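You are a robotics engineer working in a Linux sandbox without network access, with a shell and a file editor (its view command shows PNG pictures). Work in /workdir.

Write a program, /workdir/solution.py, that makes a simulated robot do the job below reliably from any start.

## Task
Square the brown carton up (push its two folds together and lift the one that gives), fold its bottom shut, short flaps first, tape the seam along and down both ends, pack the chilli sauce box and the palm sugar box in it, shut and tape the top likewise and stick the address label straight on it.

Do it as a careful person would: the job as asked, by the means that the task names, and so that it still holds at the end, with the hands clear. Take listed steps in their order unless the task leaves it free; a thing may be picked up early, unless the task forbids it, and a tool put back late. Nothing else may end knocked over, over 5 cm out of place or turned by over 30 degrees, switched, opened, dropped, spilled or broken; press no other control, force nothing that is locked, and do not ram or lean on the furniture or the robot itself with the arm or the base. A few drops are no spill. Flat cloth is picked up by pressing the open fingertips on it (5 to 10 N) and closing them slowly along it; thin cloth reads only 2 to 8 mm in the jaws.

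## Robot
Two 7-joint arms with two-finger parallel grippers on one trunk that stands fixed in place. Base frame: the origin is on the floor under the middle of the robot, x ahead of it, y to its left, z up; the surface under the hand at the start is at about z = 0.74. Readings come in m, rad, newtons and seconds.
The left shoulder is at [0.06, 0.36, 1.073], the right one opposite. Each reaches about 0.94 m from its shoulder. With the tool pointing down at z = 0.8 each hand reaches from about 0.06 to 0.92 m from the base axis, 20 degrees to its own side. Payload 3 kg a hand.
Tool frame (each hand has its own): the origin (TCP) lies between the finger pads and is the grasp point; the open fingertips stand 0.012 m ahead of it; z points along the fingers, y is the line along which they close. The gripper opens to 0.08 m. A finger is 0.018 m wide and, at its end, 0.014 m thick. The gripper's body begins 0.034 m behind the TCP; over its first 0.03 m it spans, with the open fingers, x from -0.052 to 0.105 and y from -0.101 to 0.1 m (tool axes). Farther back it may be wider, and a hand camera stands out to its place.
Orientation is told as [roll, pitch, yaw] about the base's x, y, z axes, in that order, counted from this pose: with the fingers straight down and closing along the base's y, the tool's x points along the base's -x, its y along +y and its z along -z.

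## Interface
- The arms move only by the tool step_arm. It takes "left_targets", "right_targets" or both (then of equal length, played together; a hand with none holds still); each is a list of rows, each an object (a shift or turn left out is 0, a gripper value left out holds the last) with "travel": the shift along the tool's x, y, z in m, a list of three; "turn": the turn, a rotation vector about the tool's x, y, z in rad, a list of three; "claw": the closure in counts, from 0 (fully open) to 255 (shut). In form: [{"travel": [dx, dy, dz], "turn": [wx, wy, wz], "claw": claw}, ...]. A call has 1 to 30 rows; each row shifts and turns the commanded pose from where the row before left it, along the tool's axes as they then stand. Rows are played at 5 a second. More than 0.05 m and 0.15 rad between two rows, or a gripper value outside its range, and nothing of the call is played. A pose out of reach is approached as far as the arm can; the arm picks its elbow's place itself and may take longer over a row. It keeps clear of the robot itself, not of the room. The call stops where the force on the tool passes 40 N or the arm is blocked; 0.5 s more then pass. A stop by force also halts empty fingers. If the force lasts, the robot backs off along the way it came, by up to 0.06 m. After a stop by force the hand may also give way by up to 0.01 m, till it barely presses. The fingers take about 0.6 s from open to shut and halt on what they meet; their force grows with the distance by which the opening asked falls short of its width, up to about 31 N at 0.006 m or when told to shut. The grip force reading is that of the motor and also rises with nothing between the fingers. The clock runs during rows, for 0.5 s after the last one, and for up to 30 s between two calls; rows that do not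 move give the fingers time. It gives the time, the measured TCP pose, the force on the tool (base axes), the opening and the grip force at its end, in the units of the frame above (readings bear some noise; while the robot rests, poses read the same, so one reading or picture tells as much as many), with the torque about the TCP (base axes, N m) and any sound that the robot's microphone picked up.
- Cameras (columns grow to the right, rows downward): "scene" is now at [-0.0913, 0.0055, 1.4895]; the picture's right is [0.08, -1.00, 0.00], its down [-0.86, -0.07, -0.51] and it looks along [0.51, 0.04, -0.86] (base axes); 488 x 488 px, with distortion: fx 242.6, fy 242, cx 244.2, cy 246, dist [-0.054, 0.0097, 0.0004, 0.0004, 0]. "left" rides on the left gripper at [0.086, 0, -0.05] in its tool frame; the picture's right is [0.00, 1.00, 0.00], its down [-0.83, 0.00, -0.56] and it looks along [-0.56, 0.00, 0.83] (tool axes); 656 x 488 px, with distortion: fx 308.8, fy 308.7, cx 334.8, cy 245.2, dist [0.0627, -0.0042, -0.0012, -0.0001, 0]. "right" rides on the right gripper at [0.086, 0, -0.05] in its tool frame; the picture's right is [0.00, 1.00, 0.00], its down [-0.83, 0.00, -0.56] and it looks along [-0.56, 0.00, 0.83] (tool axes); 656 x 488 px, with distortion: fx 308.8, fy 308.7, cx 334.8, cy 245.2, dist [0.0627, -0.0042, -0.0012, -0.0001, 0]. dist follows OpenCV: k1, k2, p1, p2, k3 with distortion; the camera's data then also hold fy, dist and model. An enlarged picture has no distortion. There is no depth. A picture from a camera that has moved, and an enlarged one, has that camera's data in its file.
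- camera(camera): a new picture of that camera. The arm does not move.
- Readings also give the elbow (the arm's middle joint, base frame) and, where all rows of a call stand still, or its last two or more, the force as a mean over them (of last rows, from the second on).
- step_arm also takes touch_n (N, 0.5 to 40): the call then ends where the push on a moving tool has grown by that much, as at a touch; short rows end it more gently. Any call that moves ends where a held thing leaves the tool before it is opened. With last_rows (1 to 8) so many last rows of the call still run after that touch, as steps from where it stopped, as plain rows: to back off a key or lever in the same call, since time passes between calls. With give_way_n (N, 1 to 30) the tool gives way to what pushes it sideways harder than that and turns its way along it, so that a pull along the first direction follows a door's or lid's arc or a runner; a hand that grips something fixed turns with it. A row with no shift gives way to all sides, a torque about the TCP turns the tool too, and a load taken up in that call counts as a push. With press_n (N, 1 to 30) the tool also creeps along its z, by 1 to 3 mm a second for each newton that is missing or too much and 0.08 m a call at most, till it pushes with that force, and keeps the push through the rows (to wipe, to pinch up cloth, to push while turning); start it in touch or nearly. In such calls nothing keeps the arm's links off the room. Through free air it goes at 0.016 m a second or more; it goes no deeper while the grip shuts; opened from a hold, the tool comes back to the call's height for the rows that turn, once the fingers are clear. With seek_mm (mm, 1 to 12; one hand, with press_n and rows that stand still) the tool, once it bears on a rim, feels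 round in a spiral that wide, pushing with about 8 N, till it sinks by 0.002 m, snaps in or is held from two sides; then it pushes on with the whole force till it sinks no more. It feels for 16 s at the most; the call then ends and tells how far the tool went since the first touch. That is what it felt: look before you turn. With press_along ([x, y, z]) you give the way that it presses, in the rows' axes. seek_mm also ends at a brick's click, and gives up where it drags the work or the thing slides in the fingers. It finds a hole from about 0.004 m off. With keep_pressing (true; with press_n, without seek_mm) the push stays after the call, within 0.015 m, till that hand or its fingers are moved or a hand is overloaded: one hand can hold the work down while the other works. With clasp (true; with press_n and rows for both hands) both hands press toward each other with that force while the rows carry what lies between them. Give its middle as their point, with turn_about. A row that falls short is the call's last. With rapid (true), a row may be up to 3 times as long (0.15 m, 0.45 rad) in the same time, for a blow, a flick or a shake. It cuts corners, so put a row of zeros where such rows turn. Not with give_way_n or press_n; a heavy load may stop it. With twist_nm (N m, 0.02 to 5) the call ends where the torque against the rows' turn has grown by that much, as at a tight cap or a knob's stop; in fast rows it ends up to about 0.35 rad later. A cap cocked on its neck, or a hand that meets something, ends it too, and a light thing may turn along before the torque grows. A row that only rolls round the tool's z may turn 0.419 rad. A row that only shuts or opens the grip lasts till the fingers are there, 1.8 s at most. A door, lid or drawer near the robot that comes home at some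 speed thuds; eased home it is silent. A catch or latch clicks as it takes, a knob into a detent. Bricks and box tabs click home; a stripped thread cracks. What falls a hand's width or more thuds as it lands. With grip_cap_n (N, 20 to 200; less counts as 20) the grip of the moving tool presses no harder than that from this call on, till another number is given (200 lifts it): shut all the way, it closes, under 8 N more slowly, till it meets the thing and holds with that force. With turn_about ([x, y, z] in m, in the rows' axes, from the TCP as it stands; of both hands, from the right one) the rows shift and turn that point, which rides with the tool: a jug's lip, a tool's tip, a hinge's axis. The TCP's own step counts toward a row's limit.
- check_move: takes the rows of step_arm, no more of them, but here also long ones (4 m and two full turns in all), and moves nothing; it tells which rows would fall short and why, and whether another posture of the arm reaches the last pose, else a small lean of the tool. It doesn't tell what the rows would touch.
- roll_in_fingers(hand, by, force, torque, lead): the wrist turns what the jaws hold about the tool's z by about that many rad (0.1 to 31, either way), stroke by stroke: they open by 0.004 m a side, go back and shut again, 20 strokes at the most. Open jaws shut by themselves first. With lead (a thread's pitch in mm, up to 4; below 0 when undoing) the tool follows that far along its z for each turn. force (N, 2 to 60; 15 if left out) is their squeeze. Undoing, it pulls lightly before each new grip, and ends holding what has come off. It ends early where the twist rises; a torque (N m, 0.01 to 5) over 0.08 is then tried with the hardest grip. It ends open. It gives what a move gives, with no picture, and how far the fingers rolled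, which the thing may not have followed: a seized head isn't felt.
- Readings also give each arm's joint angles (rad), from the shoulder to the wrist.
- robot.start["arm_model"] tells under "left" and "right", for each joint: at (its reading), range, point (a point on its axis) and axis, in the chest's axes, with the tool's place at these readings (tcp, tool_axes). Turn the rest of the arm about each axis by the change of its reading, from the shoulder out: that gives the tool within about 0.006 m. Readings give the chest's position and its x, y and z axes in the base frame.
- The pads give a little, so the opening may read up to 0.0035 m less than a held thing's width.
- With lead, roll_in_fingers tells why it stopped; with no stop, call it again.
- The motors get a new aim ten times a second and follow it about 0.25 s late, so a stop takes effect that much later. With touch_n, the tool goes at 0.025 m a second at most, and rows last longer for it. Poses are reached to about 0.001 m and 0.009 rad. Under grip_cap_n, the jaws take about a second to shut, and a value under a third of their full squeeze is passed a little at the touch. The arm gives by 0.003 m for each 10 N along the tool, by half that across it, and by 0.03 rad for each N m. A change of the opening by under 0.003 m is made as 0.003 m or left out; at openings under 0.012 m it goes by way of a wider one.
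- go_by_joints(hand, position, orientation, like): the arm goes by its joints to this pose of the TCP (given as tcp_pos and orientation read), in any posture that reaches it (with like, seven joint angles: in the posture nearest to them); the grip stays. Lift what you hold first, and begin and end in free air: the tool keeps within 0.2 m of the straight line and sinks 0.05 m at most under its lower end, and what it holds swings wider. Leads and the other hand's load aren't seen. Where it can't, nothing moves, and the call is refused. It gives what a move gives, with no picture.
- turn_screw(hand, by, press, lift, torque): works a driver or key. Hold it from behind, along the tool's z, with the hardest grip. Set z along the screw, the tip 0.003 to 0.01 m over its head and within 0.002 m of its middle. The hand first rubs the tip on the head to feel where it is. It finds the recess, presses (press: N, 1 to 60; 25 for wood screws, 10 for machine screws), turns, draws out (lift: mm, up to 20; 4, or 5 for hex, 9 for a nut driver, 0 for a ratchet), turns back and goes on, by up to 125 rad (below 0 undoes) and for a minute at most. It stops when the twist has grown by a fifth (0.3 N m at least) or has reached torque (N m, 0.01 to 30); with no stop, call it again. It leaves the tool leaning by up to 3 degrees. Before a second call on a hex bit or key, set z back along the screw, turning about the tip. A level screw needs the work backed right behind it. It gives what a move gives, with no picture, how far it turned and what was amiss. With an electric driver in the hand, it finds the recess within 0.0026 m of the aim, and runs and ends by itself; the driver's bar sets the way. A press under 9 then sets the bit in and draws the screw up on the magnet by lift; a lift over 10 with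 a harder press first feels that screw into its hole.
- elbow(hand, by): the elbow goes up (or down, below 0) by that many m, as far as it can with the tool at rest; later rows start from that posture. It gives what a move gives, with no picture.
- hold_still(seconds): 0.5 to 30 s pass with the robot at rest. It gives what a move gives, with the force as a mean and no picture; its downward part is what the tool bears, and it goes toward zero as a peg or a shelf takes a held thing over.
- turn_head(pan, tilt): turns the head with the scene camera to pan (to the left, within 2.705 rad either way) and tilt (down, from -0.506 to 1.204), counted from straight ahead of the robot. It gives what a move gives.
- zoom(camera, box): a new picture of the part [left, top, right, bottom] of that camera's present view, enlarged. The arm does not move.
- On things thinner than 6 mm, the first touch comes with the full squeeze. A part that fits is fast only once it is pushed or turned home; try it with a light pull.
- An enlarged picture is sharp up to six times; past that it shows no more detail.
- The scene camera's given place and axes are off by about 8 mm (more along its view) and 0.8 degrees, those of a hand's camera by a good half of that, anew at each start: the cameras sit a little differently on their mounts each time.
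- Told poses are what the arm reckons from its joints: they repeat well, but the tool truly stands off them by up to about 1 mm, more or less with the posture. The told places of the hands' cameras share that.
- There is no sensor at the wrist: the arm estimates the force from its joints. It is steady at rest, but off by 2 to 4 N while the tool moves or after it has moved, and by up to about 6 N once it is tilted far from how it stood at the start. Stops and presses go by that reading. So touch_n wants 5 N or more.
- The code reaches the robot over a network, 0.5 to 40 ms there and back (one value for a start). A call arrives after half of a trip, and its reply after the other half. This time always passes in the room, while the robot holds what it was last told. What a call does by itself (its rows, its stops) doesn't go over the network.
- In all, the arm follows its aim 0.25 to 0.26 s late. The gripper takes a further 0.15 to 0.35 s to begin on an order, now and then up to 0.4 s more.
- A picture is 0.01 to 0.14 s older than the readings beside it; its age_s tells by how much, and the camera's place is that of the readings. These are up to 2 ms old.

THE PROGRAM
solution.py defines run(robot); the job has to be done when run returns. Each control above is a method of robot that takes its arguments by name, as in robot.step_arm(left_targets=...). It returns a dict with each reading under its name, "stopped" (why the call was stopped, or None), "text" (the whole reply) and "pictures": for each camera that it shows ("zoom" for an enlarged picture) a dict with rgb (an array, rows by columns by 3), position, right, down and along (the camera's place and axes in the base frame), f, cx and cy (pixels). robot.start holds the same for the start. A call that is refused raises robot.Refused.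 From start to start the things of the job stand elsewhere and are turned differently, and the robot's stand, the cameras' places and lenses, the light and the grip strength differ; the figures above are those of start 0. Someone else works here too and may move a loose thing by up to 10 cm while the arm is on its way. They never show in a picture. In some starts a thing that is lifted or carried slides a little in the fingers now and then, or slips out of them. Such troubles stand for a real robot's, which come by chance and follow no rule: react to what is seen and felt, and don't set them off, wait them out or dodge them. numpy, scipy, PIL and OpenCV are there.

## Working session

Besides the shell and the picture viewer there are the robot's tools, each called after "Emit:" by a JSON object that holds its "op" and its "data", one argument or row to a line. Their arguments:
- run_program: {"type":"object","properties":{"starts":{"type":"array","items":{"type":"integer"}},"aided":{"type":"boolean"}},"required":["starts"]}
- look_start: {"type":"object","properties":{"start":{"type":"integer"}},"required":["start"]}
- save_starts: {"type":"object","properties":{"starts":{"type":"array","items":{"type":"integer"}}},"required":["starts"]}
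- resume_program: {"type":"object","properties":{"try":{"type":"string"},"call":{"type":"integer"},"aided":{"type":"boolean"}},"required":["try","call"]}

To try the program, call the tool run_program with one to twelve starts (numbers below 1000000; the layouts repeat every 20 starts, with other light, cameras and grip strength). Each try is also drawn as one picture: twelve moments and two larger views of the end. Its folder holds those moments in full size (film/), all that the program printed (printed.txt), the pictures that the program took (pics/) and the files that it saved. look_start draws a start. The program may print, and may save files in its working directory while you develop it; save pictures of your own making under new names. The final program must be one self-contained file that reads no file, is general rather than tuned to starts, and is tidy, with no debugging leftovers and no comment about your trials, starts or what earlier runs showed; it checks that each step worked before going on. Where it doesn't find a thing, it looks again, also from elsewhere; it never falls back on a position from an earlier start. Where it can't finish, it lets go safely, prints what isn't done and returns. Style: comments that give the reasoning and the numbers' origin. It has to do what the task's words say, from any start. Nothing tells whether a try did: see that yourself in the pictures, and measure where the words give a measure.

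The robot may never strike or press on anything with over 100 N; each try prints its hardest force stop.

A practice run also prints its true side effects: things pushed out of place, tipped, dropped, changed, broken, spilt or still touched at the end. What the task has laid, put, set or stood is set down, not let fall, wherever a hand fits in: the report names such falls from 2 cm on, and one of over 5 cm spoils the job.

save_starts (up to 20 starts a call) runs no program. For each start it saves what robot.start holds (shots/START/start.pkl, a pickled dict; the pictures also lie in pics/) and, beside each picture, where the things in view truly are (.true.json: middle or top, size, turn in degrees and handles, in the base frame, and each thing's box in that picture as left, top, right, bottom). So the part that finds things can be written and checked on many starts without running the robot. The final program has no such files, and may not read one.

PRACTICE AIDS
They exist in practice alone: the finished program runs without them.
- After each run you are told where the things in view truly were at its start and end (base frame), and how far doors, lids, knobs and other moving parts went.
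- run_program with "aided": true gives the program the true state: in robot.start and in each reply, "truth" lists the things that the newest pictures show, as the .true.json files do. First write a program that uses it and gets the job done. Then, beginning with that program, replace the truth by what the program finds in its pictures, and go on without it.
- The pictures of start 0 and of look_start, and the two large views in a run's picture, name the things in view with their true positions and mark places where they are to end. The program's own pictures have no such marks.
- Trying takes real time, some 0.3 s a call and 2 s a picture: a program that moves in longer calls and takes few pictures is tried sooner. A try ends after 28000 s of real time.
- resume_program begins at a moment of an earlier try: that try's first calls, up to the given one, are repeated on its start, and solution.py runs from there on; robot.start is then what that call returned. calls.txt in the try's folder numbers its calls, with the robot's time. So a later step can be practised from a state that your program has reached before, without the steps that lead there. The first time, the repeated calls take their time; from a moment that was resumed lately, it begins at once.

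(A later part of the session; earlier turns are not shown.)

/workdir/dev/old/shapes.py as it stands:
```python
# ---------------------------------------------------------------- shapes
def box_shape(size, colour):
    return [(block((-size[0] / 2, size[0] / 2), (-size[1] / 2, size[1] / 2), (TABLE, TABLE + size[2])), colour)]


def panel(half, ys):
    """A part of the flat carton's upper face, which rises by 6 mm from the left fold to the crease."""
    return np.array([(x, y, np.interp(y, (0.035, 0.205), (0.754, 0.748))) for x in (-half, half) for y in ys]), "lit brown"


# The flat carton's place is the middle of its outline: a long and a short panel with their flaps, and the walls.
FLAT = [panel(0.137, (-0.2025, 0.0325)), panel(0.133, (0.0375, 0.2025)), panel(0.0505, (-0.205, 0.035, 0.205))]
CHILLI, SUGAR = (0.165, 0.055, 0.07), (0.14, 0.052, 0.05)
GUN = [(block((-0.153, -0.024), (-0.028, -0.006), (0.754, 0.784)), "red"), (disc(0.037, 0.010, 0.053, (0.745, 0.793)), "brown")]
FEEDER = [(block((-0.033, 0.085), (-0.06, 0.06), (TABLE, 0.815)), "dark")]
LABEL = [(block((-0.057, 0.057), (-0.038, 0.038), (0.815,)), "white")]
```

```bash
cd /workdir/dev; cat flaps.py gun.py boxes.py label.py
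```

```text
# ---------------------------------------------------------------- flaps
# For folding, the left elbow goes in and the right one out, which keeps the two wrists apart over the carton.
FOLD_POSTURE = {"left": (-0.9, -0.8, 1.7, 2.4, 2.0, 0.9, -1.8), "right": (-0.7, 0.9, 1.3, 2.1, -1.1, 1.1, -2.2)}


def on_flap(crease, inward, angle, reach, R, span=(-0.014, 0.014), face=1):
    """The pose in which a fingertip bears on a flap that stands `angle` inward of upright.

    The tip lies `reach` from the crease, on the flap's outer face (1) or its inner one (-1);
    `span` is where the tip is along the tool's y (shut fingers, if left out).
    """
    corners = np.array([(x, y, TIP) for x in (-0.009, 0.009) for y in span]) @ R.T
    along = cos(angle) * Z + sin(angle) * inward
    normal = face * (sin(angle) * Z - cos(angle) * inward)
    sideways = np.cross(along, normal)
    tip = corners.mean(0)
    return (crease + (reach - tip @ along) * along - (tip @ sideways) * sideways
            + (BOARD - (corners @ normal).min()) * normal, R)


def spread(arms, carton, rim, both):
    """Bend the far long flap outward, and with `both` the near one too; they spring back halfway.

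    The empty carton weighs 1 N, so the pushes must cancel, or else the left hand holds the near flap.
    The hands lean apart diagonally, which keeps the left wrist from the right forearm.
    """
    near, far = [[(*on_flap(np.array([side * HALF_WIDE, 0, rim]), -side * X, angle, reach, R, face=-1), SHUT)
                  for angle, reach in ((16, 0.072), (0, 0.07), (-20, 0.068), (-40, 0.066), (-65, 0.064), (-90, 0.062))]
                 for side, R in ((-1, leaning(rot(Z, -60) @ -X, 28)), (1, leaning(rot(Z, -45) @ X, 20)))]
    if not both:
        near = [(np.array([-HALF_WIDE, 0.085, rim + FLAP - 0.011]), leaning(Y, 30), claw(0.04))] * len(far)
    ways = carton.way(near), carton.way(far)
    arms.move(*[[raised(way[0], 0.07, way[0][2]), way[0]] for way in ways])
    if not both:
        arms.grip("left", SHUT)
    arms.move(*[[pose[:2] for pose in way[1:]] for way in ways], step=0.01)
    arms.move(*[[way[-2][:2], way[-3][:2]] for way in ways], step=0.025)
    if not both:
        arms.grip("left", claw(0.04))
    arms.move(*[raised(way[-3], 0.08) for way in ways], step=0.025)


def shut_flaps(arms, carton, rim, both):
    """Fold the short flaps, then the near and the far long one; ends with the left hand holding these two."""
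    # The short flaps go in together, so that the pushes cancel.  The right hand's open fingers end on both;
    # it stands 35 mm beyond the seam with its camera over the spread flap, to leave room for the near flap.
    low = rim - 2 * BOARD
    left = [on_flap(np.array([0.012, HALF_LONG, low]), -Y, angle, reach, leaning(Y, 60))
            for angle, reach in ((-14, 0.062), (0, 0.055), (15, 0.043), (35, 0.033), (55, 0.028), (75, 0.028), (88, 0.028), (90, 0.028), (90, 0.028))]
    right = [on_flap(np.array([0.035, -HALF_LONG, low]), Y, angle, reach, down(180), span=(0.040, 0.054))
             for angle, reach in ((-14, 0.074), (0, 0.072), (18, 0.071), (33, 0.07), (44, 0.07), (52, 0.07), (60, 0.07), (75, 0.072), (90, 0.075))]
    for hand, way, y in zip(HANDS, (left, right), (0.26, -0.28)):
        arms.swing(hand, (carton(0, y, 1.1), carton.axes @ way[0][1]), FOLD_POSTURE[hand])
    arms.move(carton.way([raised(left[0], 0.06, SHUT), left[0]]), carton.way([raised(right[0], 0.06, OPEN), right[0]]))
    arms.move(carton.way(left[1:4]), carton.way(right[1:4]), step=0.008)
    arms.move(carton.way(left[4:]), carton.way(right[4:]), step=0.008)

    # The near flap: the fingertip slides toward the crease as it pushes, which holds the carton down.
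    near = [on_flap(np.array([-HALF_WIDE, y, rim]), X, angle, reach, leaning(rot(Z, swing) @ -X, 45))
            for angle, reach, y, swing in ((-62, 0.074, 0.07, -65), (-45, 0.073, 0.07, -65), (-22, 0.072, 0.07, -65), (0, 0.07, 0.07, -65),
                                           (20, 0.063, 0.07, -65), (42, 0.056, 0.07, -65), (65, 0.052, 0.07, -55), (90, 0.05, 0.07, -45))]
    near = near if both else near[2:]
    R = near[0][1]
    clear = arms.shifted("left", carton.axes @ (0, 0.06, 0.04))
    arms.go("left", [clear] + carton.way([(np.array([-0.19, 0.16, rim + 0.1]), R), (near[0][0] + (-0.025, 0.015, 0.02), R), near[0]]))
    arms.go("left", carton.way(near[1:-2]), step=0.008)
    # Half shut, it already keeps the short flaps down, so the right hand can leave.
    arms.go("right", [arms.shifted("right", 0.09 * Z), *carton.way([(np.array([0.1, -0.08, rim + 0.12]), leaning(-Y, 13), claw(0.06))])])
    arms.go("left", carton.way(near[-2:]), step=0.008)

    # The far flap is drawn in by the farther of two open fingers; the nearer one then lands on the near flap.
    R = leaning(-Y, 13)
    far = [on_flap(np.array([HALF_WIDE, -0.075, rim]), -X, angle, reach, R, span=(-0.044, -0.030))
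           for angle, reach in ((-30, 0.076), (-15, 0.076), (0, 0.075), (20, 0.07), (45, 0.06), (70, 0.053), (90, 0.05))]
    behind = (np.array([HALF_WIDE + FLAP + 0.005, -0.075, rim + 0.04]) - R @ (0, -0.030, TIP), R)
    arms.go("right", carton.way([raised(behind, 0.06), behind]))
    arms.go("right", carton.way(far[:3]), step=0.008)
    arms.go("right", carton.way(far[3:]), step=0.008)

    arms.shift("left", carton.axes @ (-0.02, 0.02, 0.04))
    hold_seam(arms, carton, rim, 0.002)
    arms.shift("right", carton.axes @ (0, -0.03, 0.08))


def hold_seam(arms, carton, rim, depth):
    """Press on both long flaps near the left end, a finger on each; each mm of `depth` makes about 3 N."""
    pose = on_flap(np.array([0, 0.095, rim]), -X, 90, 0, leaning(Y, 20))
    arms.go("left", carton.way([raised(pose, 0.04, claw(0.06)), raised(pose, 0.008)]))
    free = arms.force("left")[2]
    arms.go("left", carton.way([raised(pose, -depth)]), step=0.003)
    if not 2 < arms.force("left")[2] - free < 25:
        raise Trouble("the flaps do not lie level under the left hand")
# ---------------------------------------------------------------- tape gun
# The gun's own axes: u from the handle to the roller, v across (it tapes toward -v), w up as it lies.
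HANDLE_WIDTH = 0.022
ROLLER = np.array([0.1415, -0.0495, 0.0])
GUN_TOE = np.array([0.1535, -0.0495, -0.029])
GUN_POSTURE = (0.3, 0.7, -0.8, 2.3, 2.2, 0.9, 0.8)  # elbow inward: the wrist then has the range for the gun's half turn


class Grip:
    """How the right hand holds the handle: the TCP's u, and the fingers' slant from -w toward u.

    The camera is on the w side.  Beyond about 45 degrees the handle's end would meet the palm.
    """
    SLACK = np.array([0.001, 0.3])

    def __init__(self, along=-0.095, slant=43, pose=None):
        self.along, self.slant, self.pose = along, slant, pose
        self.tcp, self.axes = np.array([along, -0.017, 0.005]), rot(Y, -slant) @ down(180)

    def hand(self, point, where, axes):
        """The hand's pose that has the gun's `point` at `where`, with the gun's axes as given."""
        return where + axes @ (self.tcp - point), axes @ self.axes

    def points(self, local):
        return self.pose[0] + (local - GUN_MID * Z - self.tcp) @ self.axes @ self.pose[1].T

    def changed(self, along, slant):
        return Grip(self.along + along, self.slant + slant, self.pose)


def see_grip(arms, eyes):
    """The gun may have slid in the fingers; the hand's camera sees that by the roll's edge and width."""
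    if arms.width("right") < HANDLE_WIDTH / 2:
        raise Slipped("the gun slipped")
    picture = eyes.look("right")
    grip, share = max((fit([picture], GUN, Grip(along, slant, arms.pose("right")), (0.015, 0.01, 0.005, 0.003))
                       for along in (-0.095, -0.12) for slant in range(29, 60, 7)), key=lambda result: result[1])
    # Once the roll has slid out of the picture, the fingers are near the handle's end.
    return grip if share > 0.5 and grip.along > -0.125 and abs(grip.slant - 43) < 20 else Grip(-0.145)


def raising_way(gun, heading, grip):
    """From the gun lying at `gun` to upright, its toe on the table for as long as it would droop."""
    toe = gun(*GUN_TOE[:2], TABLE + 0.0005)
    pivot = within("right", toe, 0.645)  # should it slip and topple, it then stays within reach
    way = []
    for pitch, swing, slide, lift in (
            (0, 0, 0, 0), (10, 0, 0.3, 0), (18, 0.03, 0.7, 0), (26, 0.08, 1, 0), (33, 0.15, 1, 0), (40, 0.23, 1, 0), (48, 0.31, 1, 0), (55, 0.4, 1, 0),
            (62, 0.48, 1, 0), (69, 0.56, 1, 0.001), (76, 0.68, 1, 0.008), (83, 0.82, 1, 0.02), (90, 1, 1, 0.04)):
        axes = rot(Z, gun.yaw + swing * (heading + 180 - gun.yaw)) @ rot(Y, pitch)
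        way.append(grip.hand(GUN_TOE, toe + slide * (pivot - toe) + lift * Z, axes))
    return way


def grip_gun(arms, eyes, gun):
    def hand(place):
        return Grip().hand(np.zeros(3), place(0, 0, GUN_MID), place.axes)

    def look(place):
        arms.swing("right", raised(hand(place), 0.25), GUN_POSTURE)
        arms.go("right", raised(hand(place), 0.14, claw(0.06)))
        return eyes.look("right")

    for _ in range(3):
        pose = hand(eyes.approach("right", gun, look))
        arms.go("right", raised(pose, 0.035))
        if not arms.go("right", pose, step=0.005, touch_n=12) and abs(arms.grip("right", SHUT) - HANDLE_WIDTH) < 0.003:
            return
        arms.grip("right", OPEN)
        arms.withdraw("right")
        eyes.find(gun, ["right"])
    raise Trouble("the gun's handle does not come between the fingers")


def put_gun(arms, home, heading, grip):
    arms.go("right", raising_way(home, heading, grip)[::-1], step=0.03)


WRIST_RANGE = (-100, 175)  # the headings that the right hand reaches as it points down


def reaching(p, yaw):
    """The right hand pointing down at p; beyond 0.75 m it leans, which brings its wrist nearer to the shoulder."""
    out = at_height(p, 0) - SHOULDER["right"]
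    return p, rot(np.cross(out, Z), np.clip(200 * (np.linalg.norm(out) - 0.75), 0, 20)) @ down(yaw)


def move_gun(arms, place, goal, spot, width):
    """Take the gun from above at `spot` and carry it just over the table; tells whether the wrist allowed all of the turn."""
    heading = wrap(place.yaw - 80) + 80
    yaw = heading if heading < WRIST_RANGE[1] else heading - 180
    pose = reaching(place(spot), yaw)
    arms.go("right", [(arms.aim["right"][0], down(yaw), claw(min(width + 0.03, 0.08))),
                      (at_height(within("right", pose[0], 0.8), 0.93), pose[1]), raised(pose, 0.045)])
    if arms.go("right", pose, step=0.005, touch_n=12) or abs(arms.grip("right", SHUT) - width) > 0.007:
        raise Slipped("the gun does not come between the fingers")
    turn = max(goal.yaw - heading, WRIST_RANGE[0] - yaw)
    before = goal.origin - 0.05 * X * (abs(turn) > 30)  # so that it swings clear of the leaflet
    way = [(place.origin, 0), *((before, turn * share) for share in np.linspace(0, 1, 5)), (goal.origin, turn)]
    way = [reaching(Place(*p[:2], heading + turned)(spot), yaw + turned) for p, turned in way]
    arms.go("right", [raised(pose, 0.012) for pose in way], step=0.03)
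    arms.go("right", way[-1], step=0.004)
    return yaw == heading


def tilt_gun(arms, place, edge, angles, lift=0.0):
    """Tilt the held gun about its edge at y = `edge` of `place`, rising by `lift` on the way, and let it go."""
    (p, R), pivot = arms.aim["right"], place(0, edge, TABLE)
    arms.go("right", [(pivot + tilt @ (p - pivot) + lift * angle / angles[-1] * Z, tilt @ R)
                      for angle in angles for tilt in [rot(place.axes @ X, angle)]], step=0.01)
    arms.grip("right", OPEN)
    arms.shift("right", -0.06 * arms.aim["right"][1][:, 2], step=0.008)


def right_gun(arms, eyes, gun, home):
    """Do the next thing that it takes to get the fallen gun home and face up."""
    place = eyes.approach("right", gun, lambda place: eyes.look_down("right", place.origin, 0, 1.03))
    if gun.shape is GUN:
        move_gun(arms, place, home, (-0.055, -0.017, GUN_MID + 0.005), HANDLE_WIDTH)
    elif gun.shape is GUN_OVER:
        # Tilted over the roll's rim, it comes to stand on the roll; the lift keeps the level hand's body off the table.
        goal = Place(*home.origin[:2], -45)
        if move_gun(arms, place, goal, (-0.06, 0.017, GUN_MID), HANDLE_WIDTH):
            tilt_gun(arms, goal, -0.063, np.arange(10, 81, 10), 0.022)
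    else:
        # Held by its roll's top and tilted well past its balance, it sinks onto its plate.
        side = -1 if gun.shape is GUN_ON_ROLLER else 1
        goal = home.moved(0, 0.075 * side)
        if move_gun(arms, place, goal, (0.03, -0.002 * side, 0.833), 0.053):
            tilt_gun(arms, goal, -0.027 * side, side * np.arange(10, 51, 10))


def lay_strip(arms, carton, rim, grip, until):
    """Roll the tape up the right end wall, over the edge and along the seam to y = `until`."""
    def roll(*points, step):
        """Each point: the roller's axis along the seam and over the top, and the handle's lean ahead of upright."""
        arms.go("right", carton.way([
            grip.hand(ROLLER, np.array([0, y, rim + 2 * BOARD + z]),
                      np.column_stack([(0, -sin(lean), -cos(lean)), (0, -cos(lean), sin(lean)), -X]))
            for y, z, lean in points]), step=step)

    # The roller (radius 12 mm) comes up to the wall in small steps, till the tape is heard to take: the carton is too
    # light for a harder push.  At -62 degrees the roller is what touches first.
    wall = -(HALF_LONG + BOARD + 0.012)
    landing = -0.112  # the tape pulls the roller back by up to 8 mm, and it would catch on the flaps' edge
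    try:
        roll((wall - 0.03, -0.04, -30), (wall - 0.015, -0.04, -62), step=0.03)
        for y in np.arange(wall - 0.006, wall + 0.012, 0.0015):
            roll((y, -0.04, -62), step=0.0015)
            if arms.heard("rip"):
                break
        roll((y + 0.001, -0.039, -62), (y + 0.001, 0, -62), step=0.004)
        roll((y, 0.014, -55), (y + 0.008, 0.02, -25), (landing, 0.018, 5), step=0.015)
        for z in (0.009, 0.007, 0.005):
            roll((landing, 0.018, 5), (landing, z, 5), step=0.003)
            roll((-0.06, z, 5), step=0.01)
            if arms.heard("rip"):
                break
            roll((-0.06, 0.018, 5), step=0.01)
        else:
            until = -0.06
        if until > -0.06:  # the tape now holds the flaps, so the left hand can make way
            arms.go("left", [arms.shifted("left", carton.axes @ (0, 0.02, 0.05)), (carton(0, 0.42, rim + 0.125), carton.axes @ leaning(Y, 20))])
            roll((until, z, 5), step=0.012)
        roll((until, 0.03, 0), (-0.2, 0.04, -10), step=0.025)
    except Blocked:
        arms.shift("right", carton.axes @ (0, -0.02, 0.03), step=0.01)
        roll((-0.2, 0.04, -10), step=0.025)


def tape_lies(arms, eyes, carton, rim, until):
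    """Whether the tape, a deeper orange than the board, runs from down the right end along the seam to `until`."""
    arms.go("right", carton.way([(np.array([0, -0.21, rim + 0.12]), leaning(-Y, 11), OPEN)]))
    picture = eyes.look("right")
    arms.withdraw("right")
    line = [(-HALF_LONG - BOARD, rim - z) for z in (0.028, 0.02, 0.012)] + [(y, rim + BOARD) for y in np.arange(-0.11, until, 0.01)]
    across = np.array([[(x, y, z) for x in (-0.045, -0.011, 0.011, 0.045)] for y, z in line])
    depth = picture.read(picture.chroma.sum(2), picture.project(carton.points(across)))
    return np.all(np.abs(depth @ (-0.5, 0.5, 0.5, -0.5)) > 0.12)
# ---------------------------------------------------------------- boxes
class Box(Thing):
    def __init__(self, name, size, colour):
        super().__init__(name, [box_shape(size, colour)], range(-90, 90, 5))
        self.size, self.colour = size, colour


def grip_box(arms, eyes, box, depth):
    """Take the box across its width with the left hand, the TCP `depth` under its top."""
    def over(place, height):
        # Of the two headings, the one that leaves the wrist room to turn toward the carton.
        return place(0, 0, TABLE + box.size[2] + height), down(wrap(place.yaw + 30, 180) - 30)

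    def look(place):
        arms.go("left", [raised(over(place, 0), 0.18, OPEN), over(place, 0.08)])
        return eyes.look("left")

    for _ in range(3):
        place = eyes.approach("left", box, look)
        arms.go("left", over(place, 0.025))
        if (not arms.go("left", over(place, -depth), step=0.005, touch_n=12)
                and abs(arms.grip("left", SHUT) - box.size[1]) < 0.004):
            return
        arms.grip("left", OPEN)
        arms.withdraw("left")
        eyes.find(box, ["left"])
    raise Trouble(f"the {box.name} does not come between the fingers")


def check_held(arms, box):
    if arms.width("left") < box.size[1] / 2:
        raise Slipped(f"the {box.name} slipped")


def park_box(arms, eyes, box, spot):
    grip_box(arms, eyes, box, 0.012)
    p, R = arms.aim["left"]
    q, S = spot(0, 0, p[2]), down(wrap(spot.yaw + 30, 180) - 30)
    arms.go("left", [(p + 0.09 * Z, R), (q + 0.09 * Z, S), (q + 0.015 * Z, S)], step=0.03)  # just over the feeder's top
    check_held(arms, box)
    arms.go("left", (q - 0.002 * Z, S), step=0.002, touch_n=6)
    arms.grip("left", claw(box.size[1] + 0.016))


def pack_box(arms, eyes, box, carton, side, roll, height):
    """Set the box along the far (`side` 1) or the near wall (-1), with the TCP going down to `height`.

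    The hand's body is wider than the carton, so the box is held by its very top, and the hand is
    rolled by `roll` degrees to lift that side of its body over the spread flap.
    """
    grip_box(arms, eyes, box, 0.004)
    p, R = arms.aim["left"]
    level, rolled = carton.axes @ down(-90), carton.axes @ rot(Y, -side * roll) @ down(-90)
    q = carton(side * 0.028, -0.02, height)
    arms.go("left", [(at_height(p, 1.02), R), (carton(0, -0.02, 1.02), level), (carton(0.01 * side, -0.02, 0.92), level),
                     (at_height(q, 0.88), rolled), (q + 0.025 * Z, rolled)], step=0.03)
    check_held(arms, box)
    arms.go("left", (q, rolled), step=0.003, touch_n=6)
    arms.grip("left", claw(box.size[1] + 0.008))
    arms.shift("left", carton.axes @ (-0.005 * side, 0, 0.03), step=0.006)
    arms.go("left", (carton(0, -0.02, 0.92), level))


def packed(arms, eyes, box, carton):
    """Whether the box's colour fills a good part of the size of its top inside the carton, seen from the left hand."""
    p, R = arms.aim["left"]
    arms.go("left", [(at_height(p, 1.02), R), (carton(0, -0.02, 1.02), carton.axes @ down(-90), OPEN)])
    picture = eyes.look("left")
    inside = carton.points(grid(np.arange(-0.08, 0.08, CELL), np.arange(-0.115, 0.115, CELL), TABLE + 0.006 + box.size[2]))
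    return picture.read(picture.shows(box.colour), picture.project(inside)).sum() * CELL ** 2 > 0.3 * box.size[0] * box.size[1]
# ---------------------------------------------------------------- label
# The label lies on the feeder at z = 0.815 and stands 24 mm out over its front.
LABEL_POSTURE = (-0.3, 0.9, 1.2, 2.0, -1.4, 0.7, 0.2)


def label_hand(place, x, z, pitch, *closure):
    """The left hand with its fingertips at (x, z) of `place`, pointing `pitch` ahead of straight down."""
    R = place.axes @ rot(Y, -pitch) @ down(-90)
    return (place(x, 0, z) - TIP * R[:, 2], R, *closure)


def take_label(arms, eyes, label):
    """Pinch the free end, and peel the rest off by drawing it up and over."""
    place = eyes.approach("left", label, lambda place: eyes.look_down("left", place.origin, place.yaw, 0.98))
    arms.swing("left", label_hand(place, -0.12, 0.93, 45), LABEL_POSTURE)
    arms.go("left", label_hand(place, -0.075, 0.83, 45, claw(0.036)), step=0.02)
    arms.go("left", [label_hand(place, x, z, 45) for x, z in ((-0.06, 0.815), (-0.039, 0.815), (-0.037, 0.824))], step=0.005)
    arms.grip("left", SHUT)
    arms.rest()
    arms.go("left", [label_hand(place, *point) for point in
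                     ((-0.033, 0.835, 35), (-0.01, 0.865, 20), (0.03, 0.905, 10), (0.03, 0.975, 10))], step=0.01)


def lay_label(arms, spot, top):
    """Set the hanging end on the carton and draw the hand back and down, so that the label rolls out over `spot`."""
    arms.go("left", [label_hand(spot, -0.05, 1.0, 20), label_hand(spot, 0.002, top + 0.09, 35)], step=0.02)
    arms.go("left", [label_hand(spot, x, top + z, 35) for x, z in
                     ((0.002, 0.076), (-0.012, 0.06), (-0.024, 0.04), (-0.0305, 0.018))], step=0.004)
    arms.grip("left", claw(0.014))
    arms.go("left", [label_hand(spot, -0.05, top + 0.025, 35), label_hand(spot, -0.08, top + 0.04, 35)], step=0.005)


def press_label(arms, spot, top):
    """Dab it down from end to end with two spread fingertips, 2.5 mm deep for about 8 N."""
    R = spot.axes @ down()
    for x in (0.045, 0.022, 0, -0.022, -0.045):
        pose = (spot(x, 0, top + TIP), R)
        arms.go("left", [raised(pose, 0.02, claw(0.03)), raised(pose, 0.005)], step=0.02)
        arms.go("left", [raised(pose, -0.0025)] * 3 + [raised(pose, 0.005)], step=0.003)


def label_slant(eyes, spot, top):
    """How many degrees the label on the carton lies askew; None if it is not there."""
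    shape = [(corners + (top - FEEDER_TOP) * Z, colour) for corners, colour in LABEL]
    picture = eyes.close_up(shape, spot, 0.06)
    for guess in search(picture, shape, *around(spot, 0.05), spot.yaw + np.arange(-30, 31, 5)):
        place, share = fit([picture], shape, guess)
        if share > 0.6:
            return abs(place.yaw - spot.yaw)
```

```bash
cd /workdir/dev; cat job.py plan.py shapes.py wrap.py
```

```text
# ---------------------------------------------------------------- the job
class Job:
    def __init__(self, robot):
        self.robot, self.arms = robot, Arms(robot)
        self.flat = Thing("flat carton", [FLAT], range(-90, 90, 4), [FLAT_ROUGH])
        self.gun = Thing("tape gun", GUN_SHAPES, range(-180, 180, 6), GUN_ROUGHS)
        self.label = Thing("address label", [LABEL], range(-60, 61, 5))
        self.chilli, self.sugar = Box("chilli sauce box", CHILLI, "red"), Box("palm sugar box", SUGAR, "yellow")
        self.eyes = self.work = self.carton = self.gun_home = None

    def steps(self):
        return [("make room for the carton", self.prepare),
                ("square the carton up", self.square_up),
                ("fold its bottom shut", lambda: self.shut(RIM_BOTTOM_UP)),
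                ("tape its bottom", lambda: self.tape(RIM_BOTTOM_UP)),
                ("turn it upright", self.turn_upright),
                ("pack the chilli sauce box", lambda: self.pack(self.chilli, 1, 18, 0.8205)),
                ("pack the palm sugar box", lambda: self.pack(self.sugar, -1, 9, 0.808)),
                ("fold its top shut", lambda: self.shut(RIM_UPRIGHT)),
                ("tape its top", lambda: self.tape(RIM_UPRIGHT)),
                ("stick the label on", self.stick_label)]

    def see_carton(self, shape, state, near=None):
        self.arms.withdraw()
        self.carton = self.eyes.locate(shape, Sleeve(near) if near else self.carton, state)

    def see_held_carton(self, rim):
        self.carton = self.eyes.locate(shut_shape(rim), self.carton, "shut", in_view=0.6)

    def prepare(self):
        self.arms.withdraw()
        self.eyes = Eyes(self.robot, self.arms)
        self.eyes.calibrate(self.flat)
        self.make_room()

    def make_room(self):
        """Park the boxes and slide the carton to the work place, one at a time, looking afresh after each."""
        eyes = self.eyes
        for _ in range(8):
            for thing in (self.flat, self.gun, self.label, self.chilli, self.sugar):
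                eyes.find(thing)
            self.gun_home = self.gun.place
            fixed = footprint(FEEDER, self.label.place) + self.gun.footprint()
            best = choose_work_place(eyes.front, fixed)
            if not (self.work and self.work.near(best, 0.025, 6)):
                self.work = best
            goal = self.work.moved(0, -0.085)  # the flat carton's middle, with its lower long wall on the work place
            way = [footprint(FLAT_ROUGH, self.flat.place.toward(goal, share))[0] for share in np.linspace(0, 1, 5)]
            for box, other, room in ((self.sugar, self.chilli, WORK_ROOM), (self.chilli, self.sugar, WORK_ROOM + WRIST_ROOM)):
                taken = placed(self.work, room) + way
                if gap(box.footprint(), taken) < 0.005:
                    spot = choose_parking(box, taken, fixed + other.footprint(), eyes.front, eyes.left)
                    if not box.place.near(spot, 0.02, 180):
                        with suppress(Slipped):
                            park_box(self.arms, eyes, box, spot)
                        self.arms.withdraw("left")
                        break
            else:
                if self.flat.place.near(goal, 0.008, 2):
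                    return
                slide_flat(self.arms, self.flat.place, goal)
                self.arms.withdraw()
        raise Trouble("the work place does not come clear")

    def square_up(self):
        for _ in range(3):
            crease = self.flat.place.moved(0, -0.035)  # between the two lower walls
            if take_folds(self.arms, crease):
                break
            self.arms.withdraw()
            self.make_room()
        else:
            raise Trouble("the folds do not come between the hands")
        open_sleeve(self.arms, crease)
        self.carton = Sleeve(self.flat.place.moved(0, 0.06), 17, lying=True)
        self.see_carton(LYING, "opened")
        stand_bottom_up(self.arms, self.carton, self.work)
        self.see_carton(open_shape(RIM_BOTTOM_UP), "standing on its flaps", self.work)
        spread(self.arms, self.carton, RIM_BOTTOM_UP, both=False)
        self.see_carton(open_shape(RIM_BOTTOM_UP, (0, 45)), "standing with its far flap spread")

    def shut(self, rim):
        shut_flaps(self.arms, self.carton, rim, both=rim == RIM_UPRIGHT)
        self.arms.withdraw("right")
        self.see_held_carton(rim)

    def tape(self, rim):
        """One strip up the right end and along the seam; then the carton is turned round for the other end."""
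        shape = shut_shape(rim)
        self.strip(rim, 0.112)
        self.see_carton(shape, "held shut by the tape")
        turn_round(self.arms, self.carton, self.work, rim + BOARD)
        self.see_carton(shape, "turned round", self.work)
        hold_seam(self.arms, self.carton, rim, 0.004)
        self.strip(rim, -0.06)
        self.see_carton(shape, "held shut by the tape")

    def strip(self, rim, until):
        """Lay a strip while the left hand holds the flaps; where it fails, another goes over it."""
        arms, eyes = self.arms, self.eyes
        for _ in range(8):
            with suppress(Slipped):
                self.fetch_gun()
                grip = see_grip(arms, eyes)
                if grip.along > -0.115:  # else it has slid too far, and is taken afresh
                    lay_strip(arms, self.carton, rim, grip, until)
                    grip = see_grip(arms, eyes)
                put_gun(arms, self.gun_home, self.carton.yaw, grip)
            self.tidy_gun()
            self.see_held_carton(rim)
            if tape_lies(arms, eyes, self.carton, rim, 0.105):
                return
            hold_seam(arms, self.carton, rim, 0.003)
        raise Trouble("the tape does not lie along the seam")

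    def fetch_gun(self):
        left_at = self.gun.place
        grip_gun(self.arms, self.eyes, self.gun)
        if not self.gun.place.near(left_at, 0.02, 10):  # someone has put it elsewhere, and there it shall stay
            self.gun_home = self.gun.place
        self.arms.go("right", raising_way(self.gun.place, self.carton.yaw, Grip())[1:], step=0.03)

    def tidy_gun(self):
        for _ in range(8):
            self.arms.grip("right", OPEN)
            self.arms.withdraw("right")
            if self.eyes.find(self.gun, ["right"]).near(self.gun_home, 0.02, 10) and self.gun.shape is GUN:
                return
            with suppress(Slipped, Blocked):
                right_gun(self.arms, self.eyes, self.gun, self.gun_home)
        raise Trouble("the gun does not come back to its place")

    def turn_upright(self):
        stand_upright(self.arms, self.carton, self.work)
        self.see_carton(open_shape(RIM_UPRIGHT), "upright", self.work)
        spread(self.arms, self.carton, RIM_UPRIGHT, both=True)
        self.see_carton(open_shape(RIM_UPRIGHT, (45, 45)), "upright with its flaps spread")

    def pack(self, box, *how):
        for _ in range(4):
            self.eyes.find(box)
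            with suppress(Slipped):
                pack_box(self.arms, self.eyes, box, self.carton, *how)
            done = packed(self.arms, self.eyes, box, self.carton)
            self.see_carton(open_shape(RIM_UPRIGHT, (45, 45)), "upright with its flaps spread")
            if done:
                return
        raise Trouble(f"the {box.name} is not in the carton")

    def stick_label(self):
        arms, eyes, top = self.arms, self.eyes, RIM_UPRIGHT + BOARD
        room = placed(eyes.find(self.label), LABEL_ROOM)
        clear = next(place for y in np.arange(0, 1, 0.01) for place in [self.carton.changed(0, -y, 0)]
                     if gap(footprint(shut_shape(RIM_UPRIGHT), place), room) > 0.01)
        if not clear.near(self.carton, 0.005, 1):
            swivel(arms, self.carton, clear, HALF_LONG + BOARD, top)
            self.see_carton(shut_shape(RIM_UPRIGHT), "clear of the feeder", clear)
        for _ in range(3):
            spot = self.carton.moved(0.045, 0).turned(-90)  # on the far flap, which carries all of it
            with suppress(Slipped):
                take_label(arms, eyes, self.label)
                lay_label(arms, spot, top)
                press_label(arms, spot, top)
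            self.see_carton(shut_shape(RIM_UPRIGHT), "shut")
            slant = label_slant(eyes, self.carton.moved(0.045, 0).turned(-90), top)
            if slant is not None:
                if slant > 5:
                    raise Trouble(f"the label lies {slant:.0f} degrees askew")
                return
            eyes.find(self.label)
        raise Trouble("the label does not come off the feeder")

    def let_go(self):
        """Lower what a hand still holds till it stands; then open the hands and draw them away."""
        for hand in HANDS:
            with suppress(Trouble, self.robot.Refused):
                if self.arms.holds(hand):
                    p, R = self.arms.aim[hand]
                    self.arms.go(hand, (at_height(p, TABLE + 0.025), R), step=0.005, touch_n=6)
                self.arms.grip(hand, OPEN)
                self.arms.withdraw(hand)


def run(robot):
    job = Job(robot)
    steps = job.steps()
    for done, (_, step) in enumerate(steps):
        try:
            step()
        except (Trouble, robot.Refused) as trouble:
            job.let_go()
            print(f"Stopped, since {trouble}.  Not done: {'; '.join(name for name, _ in steps[done:])}.")
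            return
    print("The carton is packed, taped and labelled.")
# ---------------------------------------------------------------- room on the table
def patch(xs, ys):
    return block(xs, ys, (TABLE,))[[0, 2, 3, 1]]


def footprint(shape, place):
    """The shape's parts seen from above, as convex polygons."""
    return [place.points(corners[hull(corners[:, :2])]) for corners, _ in shape]


def gap(these, those):
    """The least room between two lists of convex polygons (below 0: they overlap)."""
    def apart(a, b):
        sides = np.roll(a, -1, 0) - a
        outward = np.column_stack([sides[:, 1], -sides[:, 0]]) / np.linalg.norm(sides, axis=1)[:, None]
        return ((b @ outward.T).min(0) - (a * outward).sum(1)).max()

    return min(max(apart(a[:, :2], b[:, :2]), apart(b[:, :2], a[:, :2])) for a in these for b in those)


# What the carton, the hands and the left wrist sweep round the work place, lower than the other things' tops.
WORK_ROOM = [patch((-0.15, 0.15), (-0.295, 0.25)), patch((-0.105, 0.105), (-0.345, 0.31))]
WRIST_ROOM = [patch((-0.06, 0.1), (0.31, 0.46))]
# What the left hand and its camera sweep before the label, in the label's place.
LABEL_ROOM = [patch((-0.2, 0), (-0.05, 0.115))]


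def placed(place, polygons):
    return [place.points(polygon) for polygon in polygons]


def choose_work_place(front, fixed):
    """Near the table's front edge, and as near as `fixed` things allow to where both arms have most range in their joints."""
    def cost(place):
        room = gap(placed(place, WORK_ROOM + WRIST_ROOM), fixed)
        return abs(place.origin[0] - 0.5) + abs(place.origin[1] + 0.08) + 0.004 * abs(place.yaw - 15) + 20 * max(0.015 - room, 0)

    # The standing carton's near corner lies 0.12 before its middle.
    return min((Place(front + x, y, yaw) for x in (0.135, 0.15) for y in np.arange(-0.34, 0.02, 0.01) for yaw in (5, 10, 15, 20)), key=cost)


def choose_parking(box, taken, others, front, left):
    """The nearest spot at the table's left end that is clear of `taken` and leaves room for the fingers beside the `others`."""
    def cost(place):
        foot, fingers = footprint(box.shape, place), [place.points(patch((-0.02, 0.02), (-0.06, 0.06)))]
        room = min(gap(foot, taken + others), gap(fingers, others) + 0.01, foot[0][:, 0].min() - front, left - foot[0][:, 1].max())
        return np.linalg.norm(place.origin - box.place.origin) + 0.001 * abs(place.yaw + 45) + 20 * max(0.025 - room, 0)

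    return min((Place(front + x, left - y, yaw) for x in np.arange(0.04, 0.35, 0.015) for y in np.arange(0.04, 0.25, 0.015)
                for yaw in (-90, -60, -30, 0, 15)), key=cost)
# ---------------------------------------------------------------- the things' shapes, measured in pictures
def box_shape(size, colour):
    return [(block((-size[0] / 2, size[0] / 2), (-size[1] / 2, size[1] / 2), (TABLE, TABLE + size[2])), colour)]


def panel(half, ys):
    """A part of the flat carton's upper face, which rises by 6 mm from the left fold to the crease."""
    return np.array([(x, y, np.interp(y, (0.035, 0.205), (0.754, 0.748))) for x in (-half, half) for y in ys]), "lit brown"


# The flat carton's place is the middle of its outline: a long and a short panel with their flaps, and the walls.
FLAT = [panel(0.137, (-0.2025, 0.0325)), panel(0.133, (0.0375, 0.2025)), panel(0.0505, (-0.2042, 0.035, 0.2042))]
FLAT_ROUGH = [panel(0.135, (-0.204, 0.204))]
CHILLI, SUGAR = (0.165, 0.055, 0.07), (0.14, 0.052, 0.05)
GUN_MID = 0.769
GUN = [(block((-0.153, -0.024), (-0.028, -0.006), (0.754, 0.784)), "plain red"), (disc(0.037, 0.010, 0.053, (0.745, 0.793)), "brown")]
# Fallen on its other face, it has its plate over much of the roll.
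GUN_OVER = [(block((-0.153, -0.024), (0.006, 0.028), (0.745, 0.773)), "plain red"), (disc(0.035, -0.010, 0.053, (0.743, 0.791)), "brown"),
            (np.array([(0.14, 0.057, 0.796), (-0.043, 0.032, 0.796), (-0.043, -0.023, 0.796), (0.062, -0.023, 0.796)]), None)]


def gun_on_edge(side, pitch):
    """The gun standing on its roll (`side` 1) or its roller (-1), its plate toward -`side` y, its handle `pitch` degrees down."""
    roller = np.vstack([disc(0.1415, -0.0495, 0.012, (0.74, 0.793)), block((0.037,), (-0.04, 0.06), (0.745, 0.793))])
    parts = [(corners - GUN_MID * Z) @ (rot(Y, -pitch) @ rot(X, -90 * side)).T for corners in (GUN[0][0], GUN[1][0], roller)]
    lift = TABLE - np.vstack(parts)[:, 2].min()
    return [(corners + lift * Z, colour) for corners, colour in zip(parts, ("plain red", "brown", None))]


def gun_on_edge_rough(heights):
    """To search for, upright blocks: the sloping handle in two pieces at these heights, and the roll."""
    return [(block(xs, (-0.015, 0.015), (z - 0.013, z + 0.013)), "red") for xs, z in zip(((-0.147, -0.105), (-0.105, -0.06)), heights)
            ] + [(block((-0.01, 0.09), (-0.024, 0.024), (0.765, 0.825)), "warm")]


GUN_ON_ROLLER = gun_on_edge(-1, 6.5)
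GUN_SHAPES = [GUN, GUN_OVER, gun_on_edge(1, 21), gun_on_edge(1, 0), GUN_ON_ROLLER]
GUN_ROUGHS = [GUN, GUN_OVER, *map(gun_on_edge_rough, ((0.759, 0.775), (0.82, 0.82), (0.754, 0.759)))]
# The feeder is told in its label's place.
FEEDER_TOP = 0.815
FEEDER = [(block((-0.033, 0.085), (-0.06, 0.06), (TABLE, FEEDER_TOP)), None)]
LABEL = [(block((-0.057, 0.057), (-0.038, 0.038), (FEEDER_TOP,)), "white")]
# ---- development wrapper
import sys, pickle, time, traceback
LOG=open('trace.txt','w'); TRUTH={}; SNAP=set()
def where():
    return [(f.name,f.lineno) for f in traceback.extract_stack() if f.name not in ('g','where','move','go','shift','grip','rest','swing','take','<lambda>','look','close_up','w') and f.filename==where.__code__.co_filename][2:]
class Spy:
    def __init__(s,r): s.r=r; s.start=r.start; s.Refused=r.Refused; s.n=0; s.last=''; s.T={}; s.t=0
    def __getattr__(s,k):
        f=getattr(s.r,k)
        def g(**kw):
            o=f(**kw); s.n+=1; W=where(); tag='/'.join(w[0] for w in W[-2:-1])+' %s:%d'%(W[-1] if W else ('',0)); s.t=o.get('t',s.t)
            if o.get('pictures') and o.get('truth'): s.T={t['name']:t for t in o['truth']}; TRUTH[s.n]=(tag,s.T)
            l=[x for x in o.get('text','').splitlines() if 'stops so far' in x]; h=[x for x in o.get('text','').splitlines() if x.startswith('heard')]
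            if 'left_tcp_pos' in o and not o.get('pictures'):
                print(s.n,'%.0f'%s.t,k[:4],tag,*['%s%s F%s w%.4f q%s'%(c[0],np.round(o[c+'_tcp_pos'],3),np.round(o[c+'_contact_force']),o[c+'_width'],np.round(o[c+'_joint angles'],1)) for c in HANDS if c+'_targets' in kw or kw.get('hand')==c],o.get('stopped') or '',*h,file=LOG,flush=True)
            else: print(s.n,k,tag,kw.get('camera'),file=LOG,flush=True)
            if (o.get('stopped') and not ('touch_n' in kw and 'as much as was asked' in o['stopped'])) or (l and l[0]!=s.last and ': 0' not in l[0]): print('SPY',s.n,tag,o.get('stopped'),l)
            if any('thud' in x for x in h): print('SPY',s.n,tag,h)
            if l: s.last=l[0]
            if W and W[-1][0] in SNAP and k=='step_arm': s.n+=1; s.r.zoom(camera='scene',box=[130,130,330,330])
            return o
        return g
def true_place(T,name):
    if name=='carton':
        t=T.get('brown carton'); P=lambda n:T.get('brown carton %s wall'%n,{}).get('centre')
        if not t: return
        yaw=wrap(t['yaw']+90-15,180)+15
        if t['centre'][2]<0.75: c=t['centre']
        elif P('back'): c=(np.array(P('back'))+t['centre'])/2
        elif P('left') and P('right'): c=(np.array(P('left'))+P('right'))/2
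        else: return
        return Place(*c[:2],yaw)
    t=T.get({'flat carton':'brown carton','tape gun':'red tape gun'}.get(name,name))
    if t:
        P=Place(*t['centre'][:2],t['yaw']+(90 if name in('flat carton','address label') else 0))
        return P.moved(0,-0.085) if name=='flat carton' else P
def err(spy,name,P):
    Q=true_place(spy.T,name)
    return '%s %s'%(name.split()[-1 if 'box' not in name else 0],P)+(' err %.1f %.1f %.1f'%(*Q.local(P.origin)[:2]*1000,wrap(P.yaw-Q.yaw,180)) if Q else '')
_fit=fit; SH=[0]
def fit(*a,**k):
    r=_fit(*a,**k); SH[0]=r[0].share=r[1]; return r
def hook(cls,name,say):
    f=getattr(cls,name) if cls else globals()[name]
    def w(*a,**k):
        r=f(*a,**k); say(r,*a,**k); return r
    setattr(cls,name,w) if cls else globals().__setitem__(name,w)
def run(robot):
    np.set_printoptions(suppress=True,linewidth=250); spy=Spy(robot); t0=time.time()
    def note(*a): print('#',*a,file=LOG,flush=True)
    hook(Eyes,'find',lambda r,e,t,*a:note('find',err(spy,t.name,r),'%.2f'%SH[0]))
    hook(Eyes,'approach',lambda r,e,h,t,l:note('approach',err(spy,t.name,r),'%.2f'%SH[0]))
    _loc=Eyes.locate
    def loc(e,s,p,st,**k):
        try: return _loc(e,s,p,st,**k)
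        except Trouble:
            Q=true_place(spy.T,'carton'); print('LOCATE FAILED',spy.n,st,'%.2f'%SH[0],Q)
            if not Q: raise
            return Sleeve(Q,p.skew,p.lying)
    Eyes.locate=loc
    hook(Eyes,'locate',lambda r,e,s,p,st,**k:note('locate',st,err(spy,'carton',r),'skew %.1f'%r.skew,'%.2f'%getattr(r,'share',0)))
    hook(Eyes,'calibrate',lambda r,e,t:note('calibrate',err(spy,t.name,t.place),'edges %.3f %.3f'%(e.front,e.left)))
    hook(None,'see_grip',lambda r,*a:note('grip %.4f %.1f'%(r.along,r.slant)))
    hook(None,'choose_work_place',lambda r,*a:note('work',r))
    hook(None,'label_slant',lambda r,*a:print('label slant',r))
    hook(None,'tape_lies',lambda r,*a:r or print('TAPE NOT SEEN',spy.n))
    hook(None,'packed',lambda r,*a:r or print('NOT PACKED',spy.n))
    job=Job(spy); steps=job.steps()
    try:
        first=resume(job,spy) if 'resume' in globals() else 0
        if 'extra' in globals(): extra(job,spy)
        for i,(name,step) in list(enumerate(steps+[('end',None)]))[first:]:
            pickle.dump(dict(mounts=job.eyes and job.eyes.mounts,edges=job.eyes and (job.eyes.front,job.eyes.left),**{k:p and (*p.origin[:2],p.yaw) for k,p in dict(work=job.work,carton=job.carton,gun=job.gun.place,flat=job.flat.place).items()}),open('state%d.pkl'%i,'wb'))
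            note('STEP',i,name,'call',spy.n)
            if i>=min(LAST,len(steps)): break
            step()
        print('done t=%.0f calls %d real %.0f'%(spy.t,spy.n,time.time()-t0))
    except Trouble as e:
        print('TROUBLE call',spy.n,e,[(f.name,f.lineno) for f in traceback.extract_tb(e.__traceback__)][1:])
        spy.zoom(camera='scene',box=[100,100,400,400]); job.let_go()
    finally: pickle.dump(TRUTH,open('truth.pkl','wb'))
LAST=99
```

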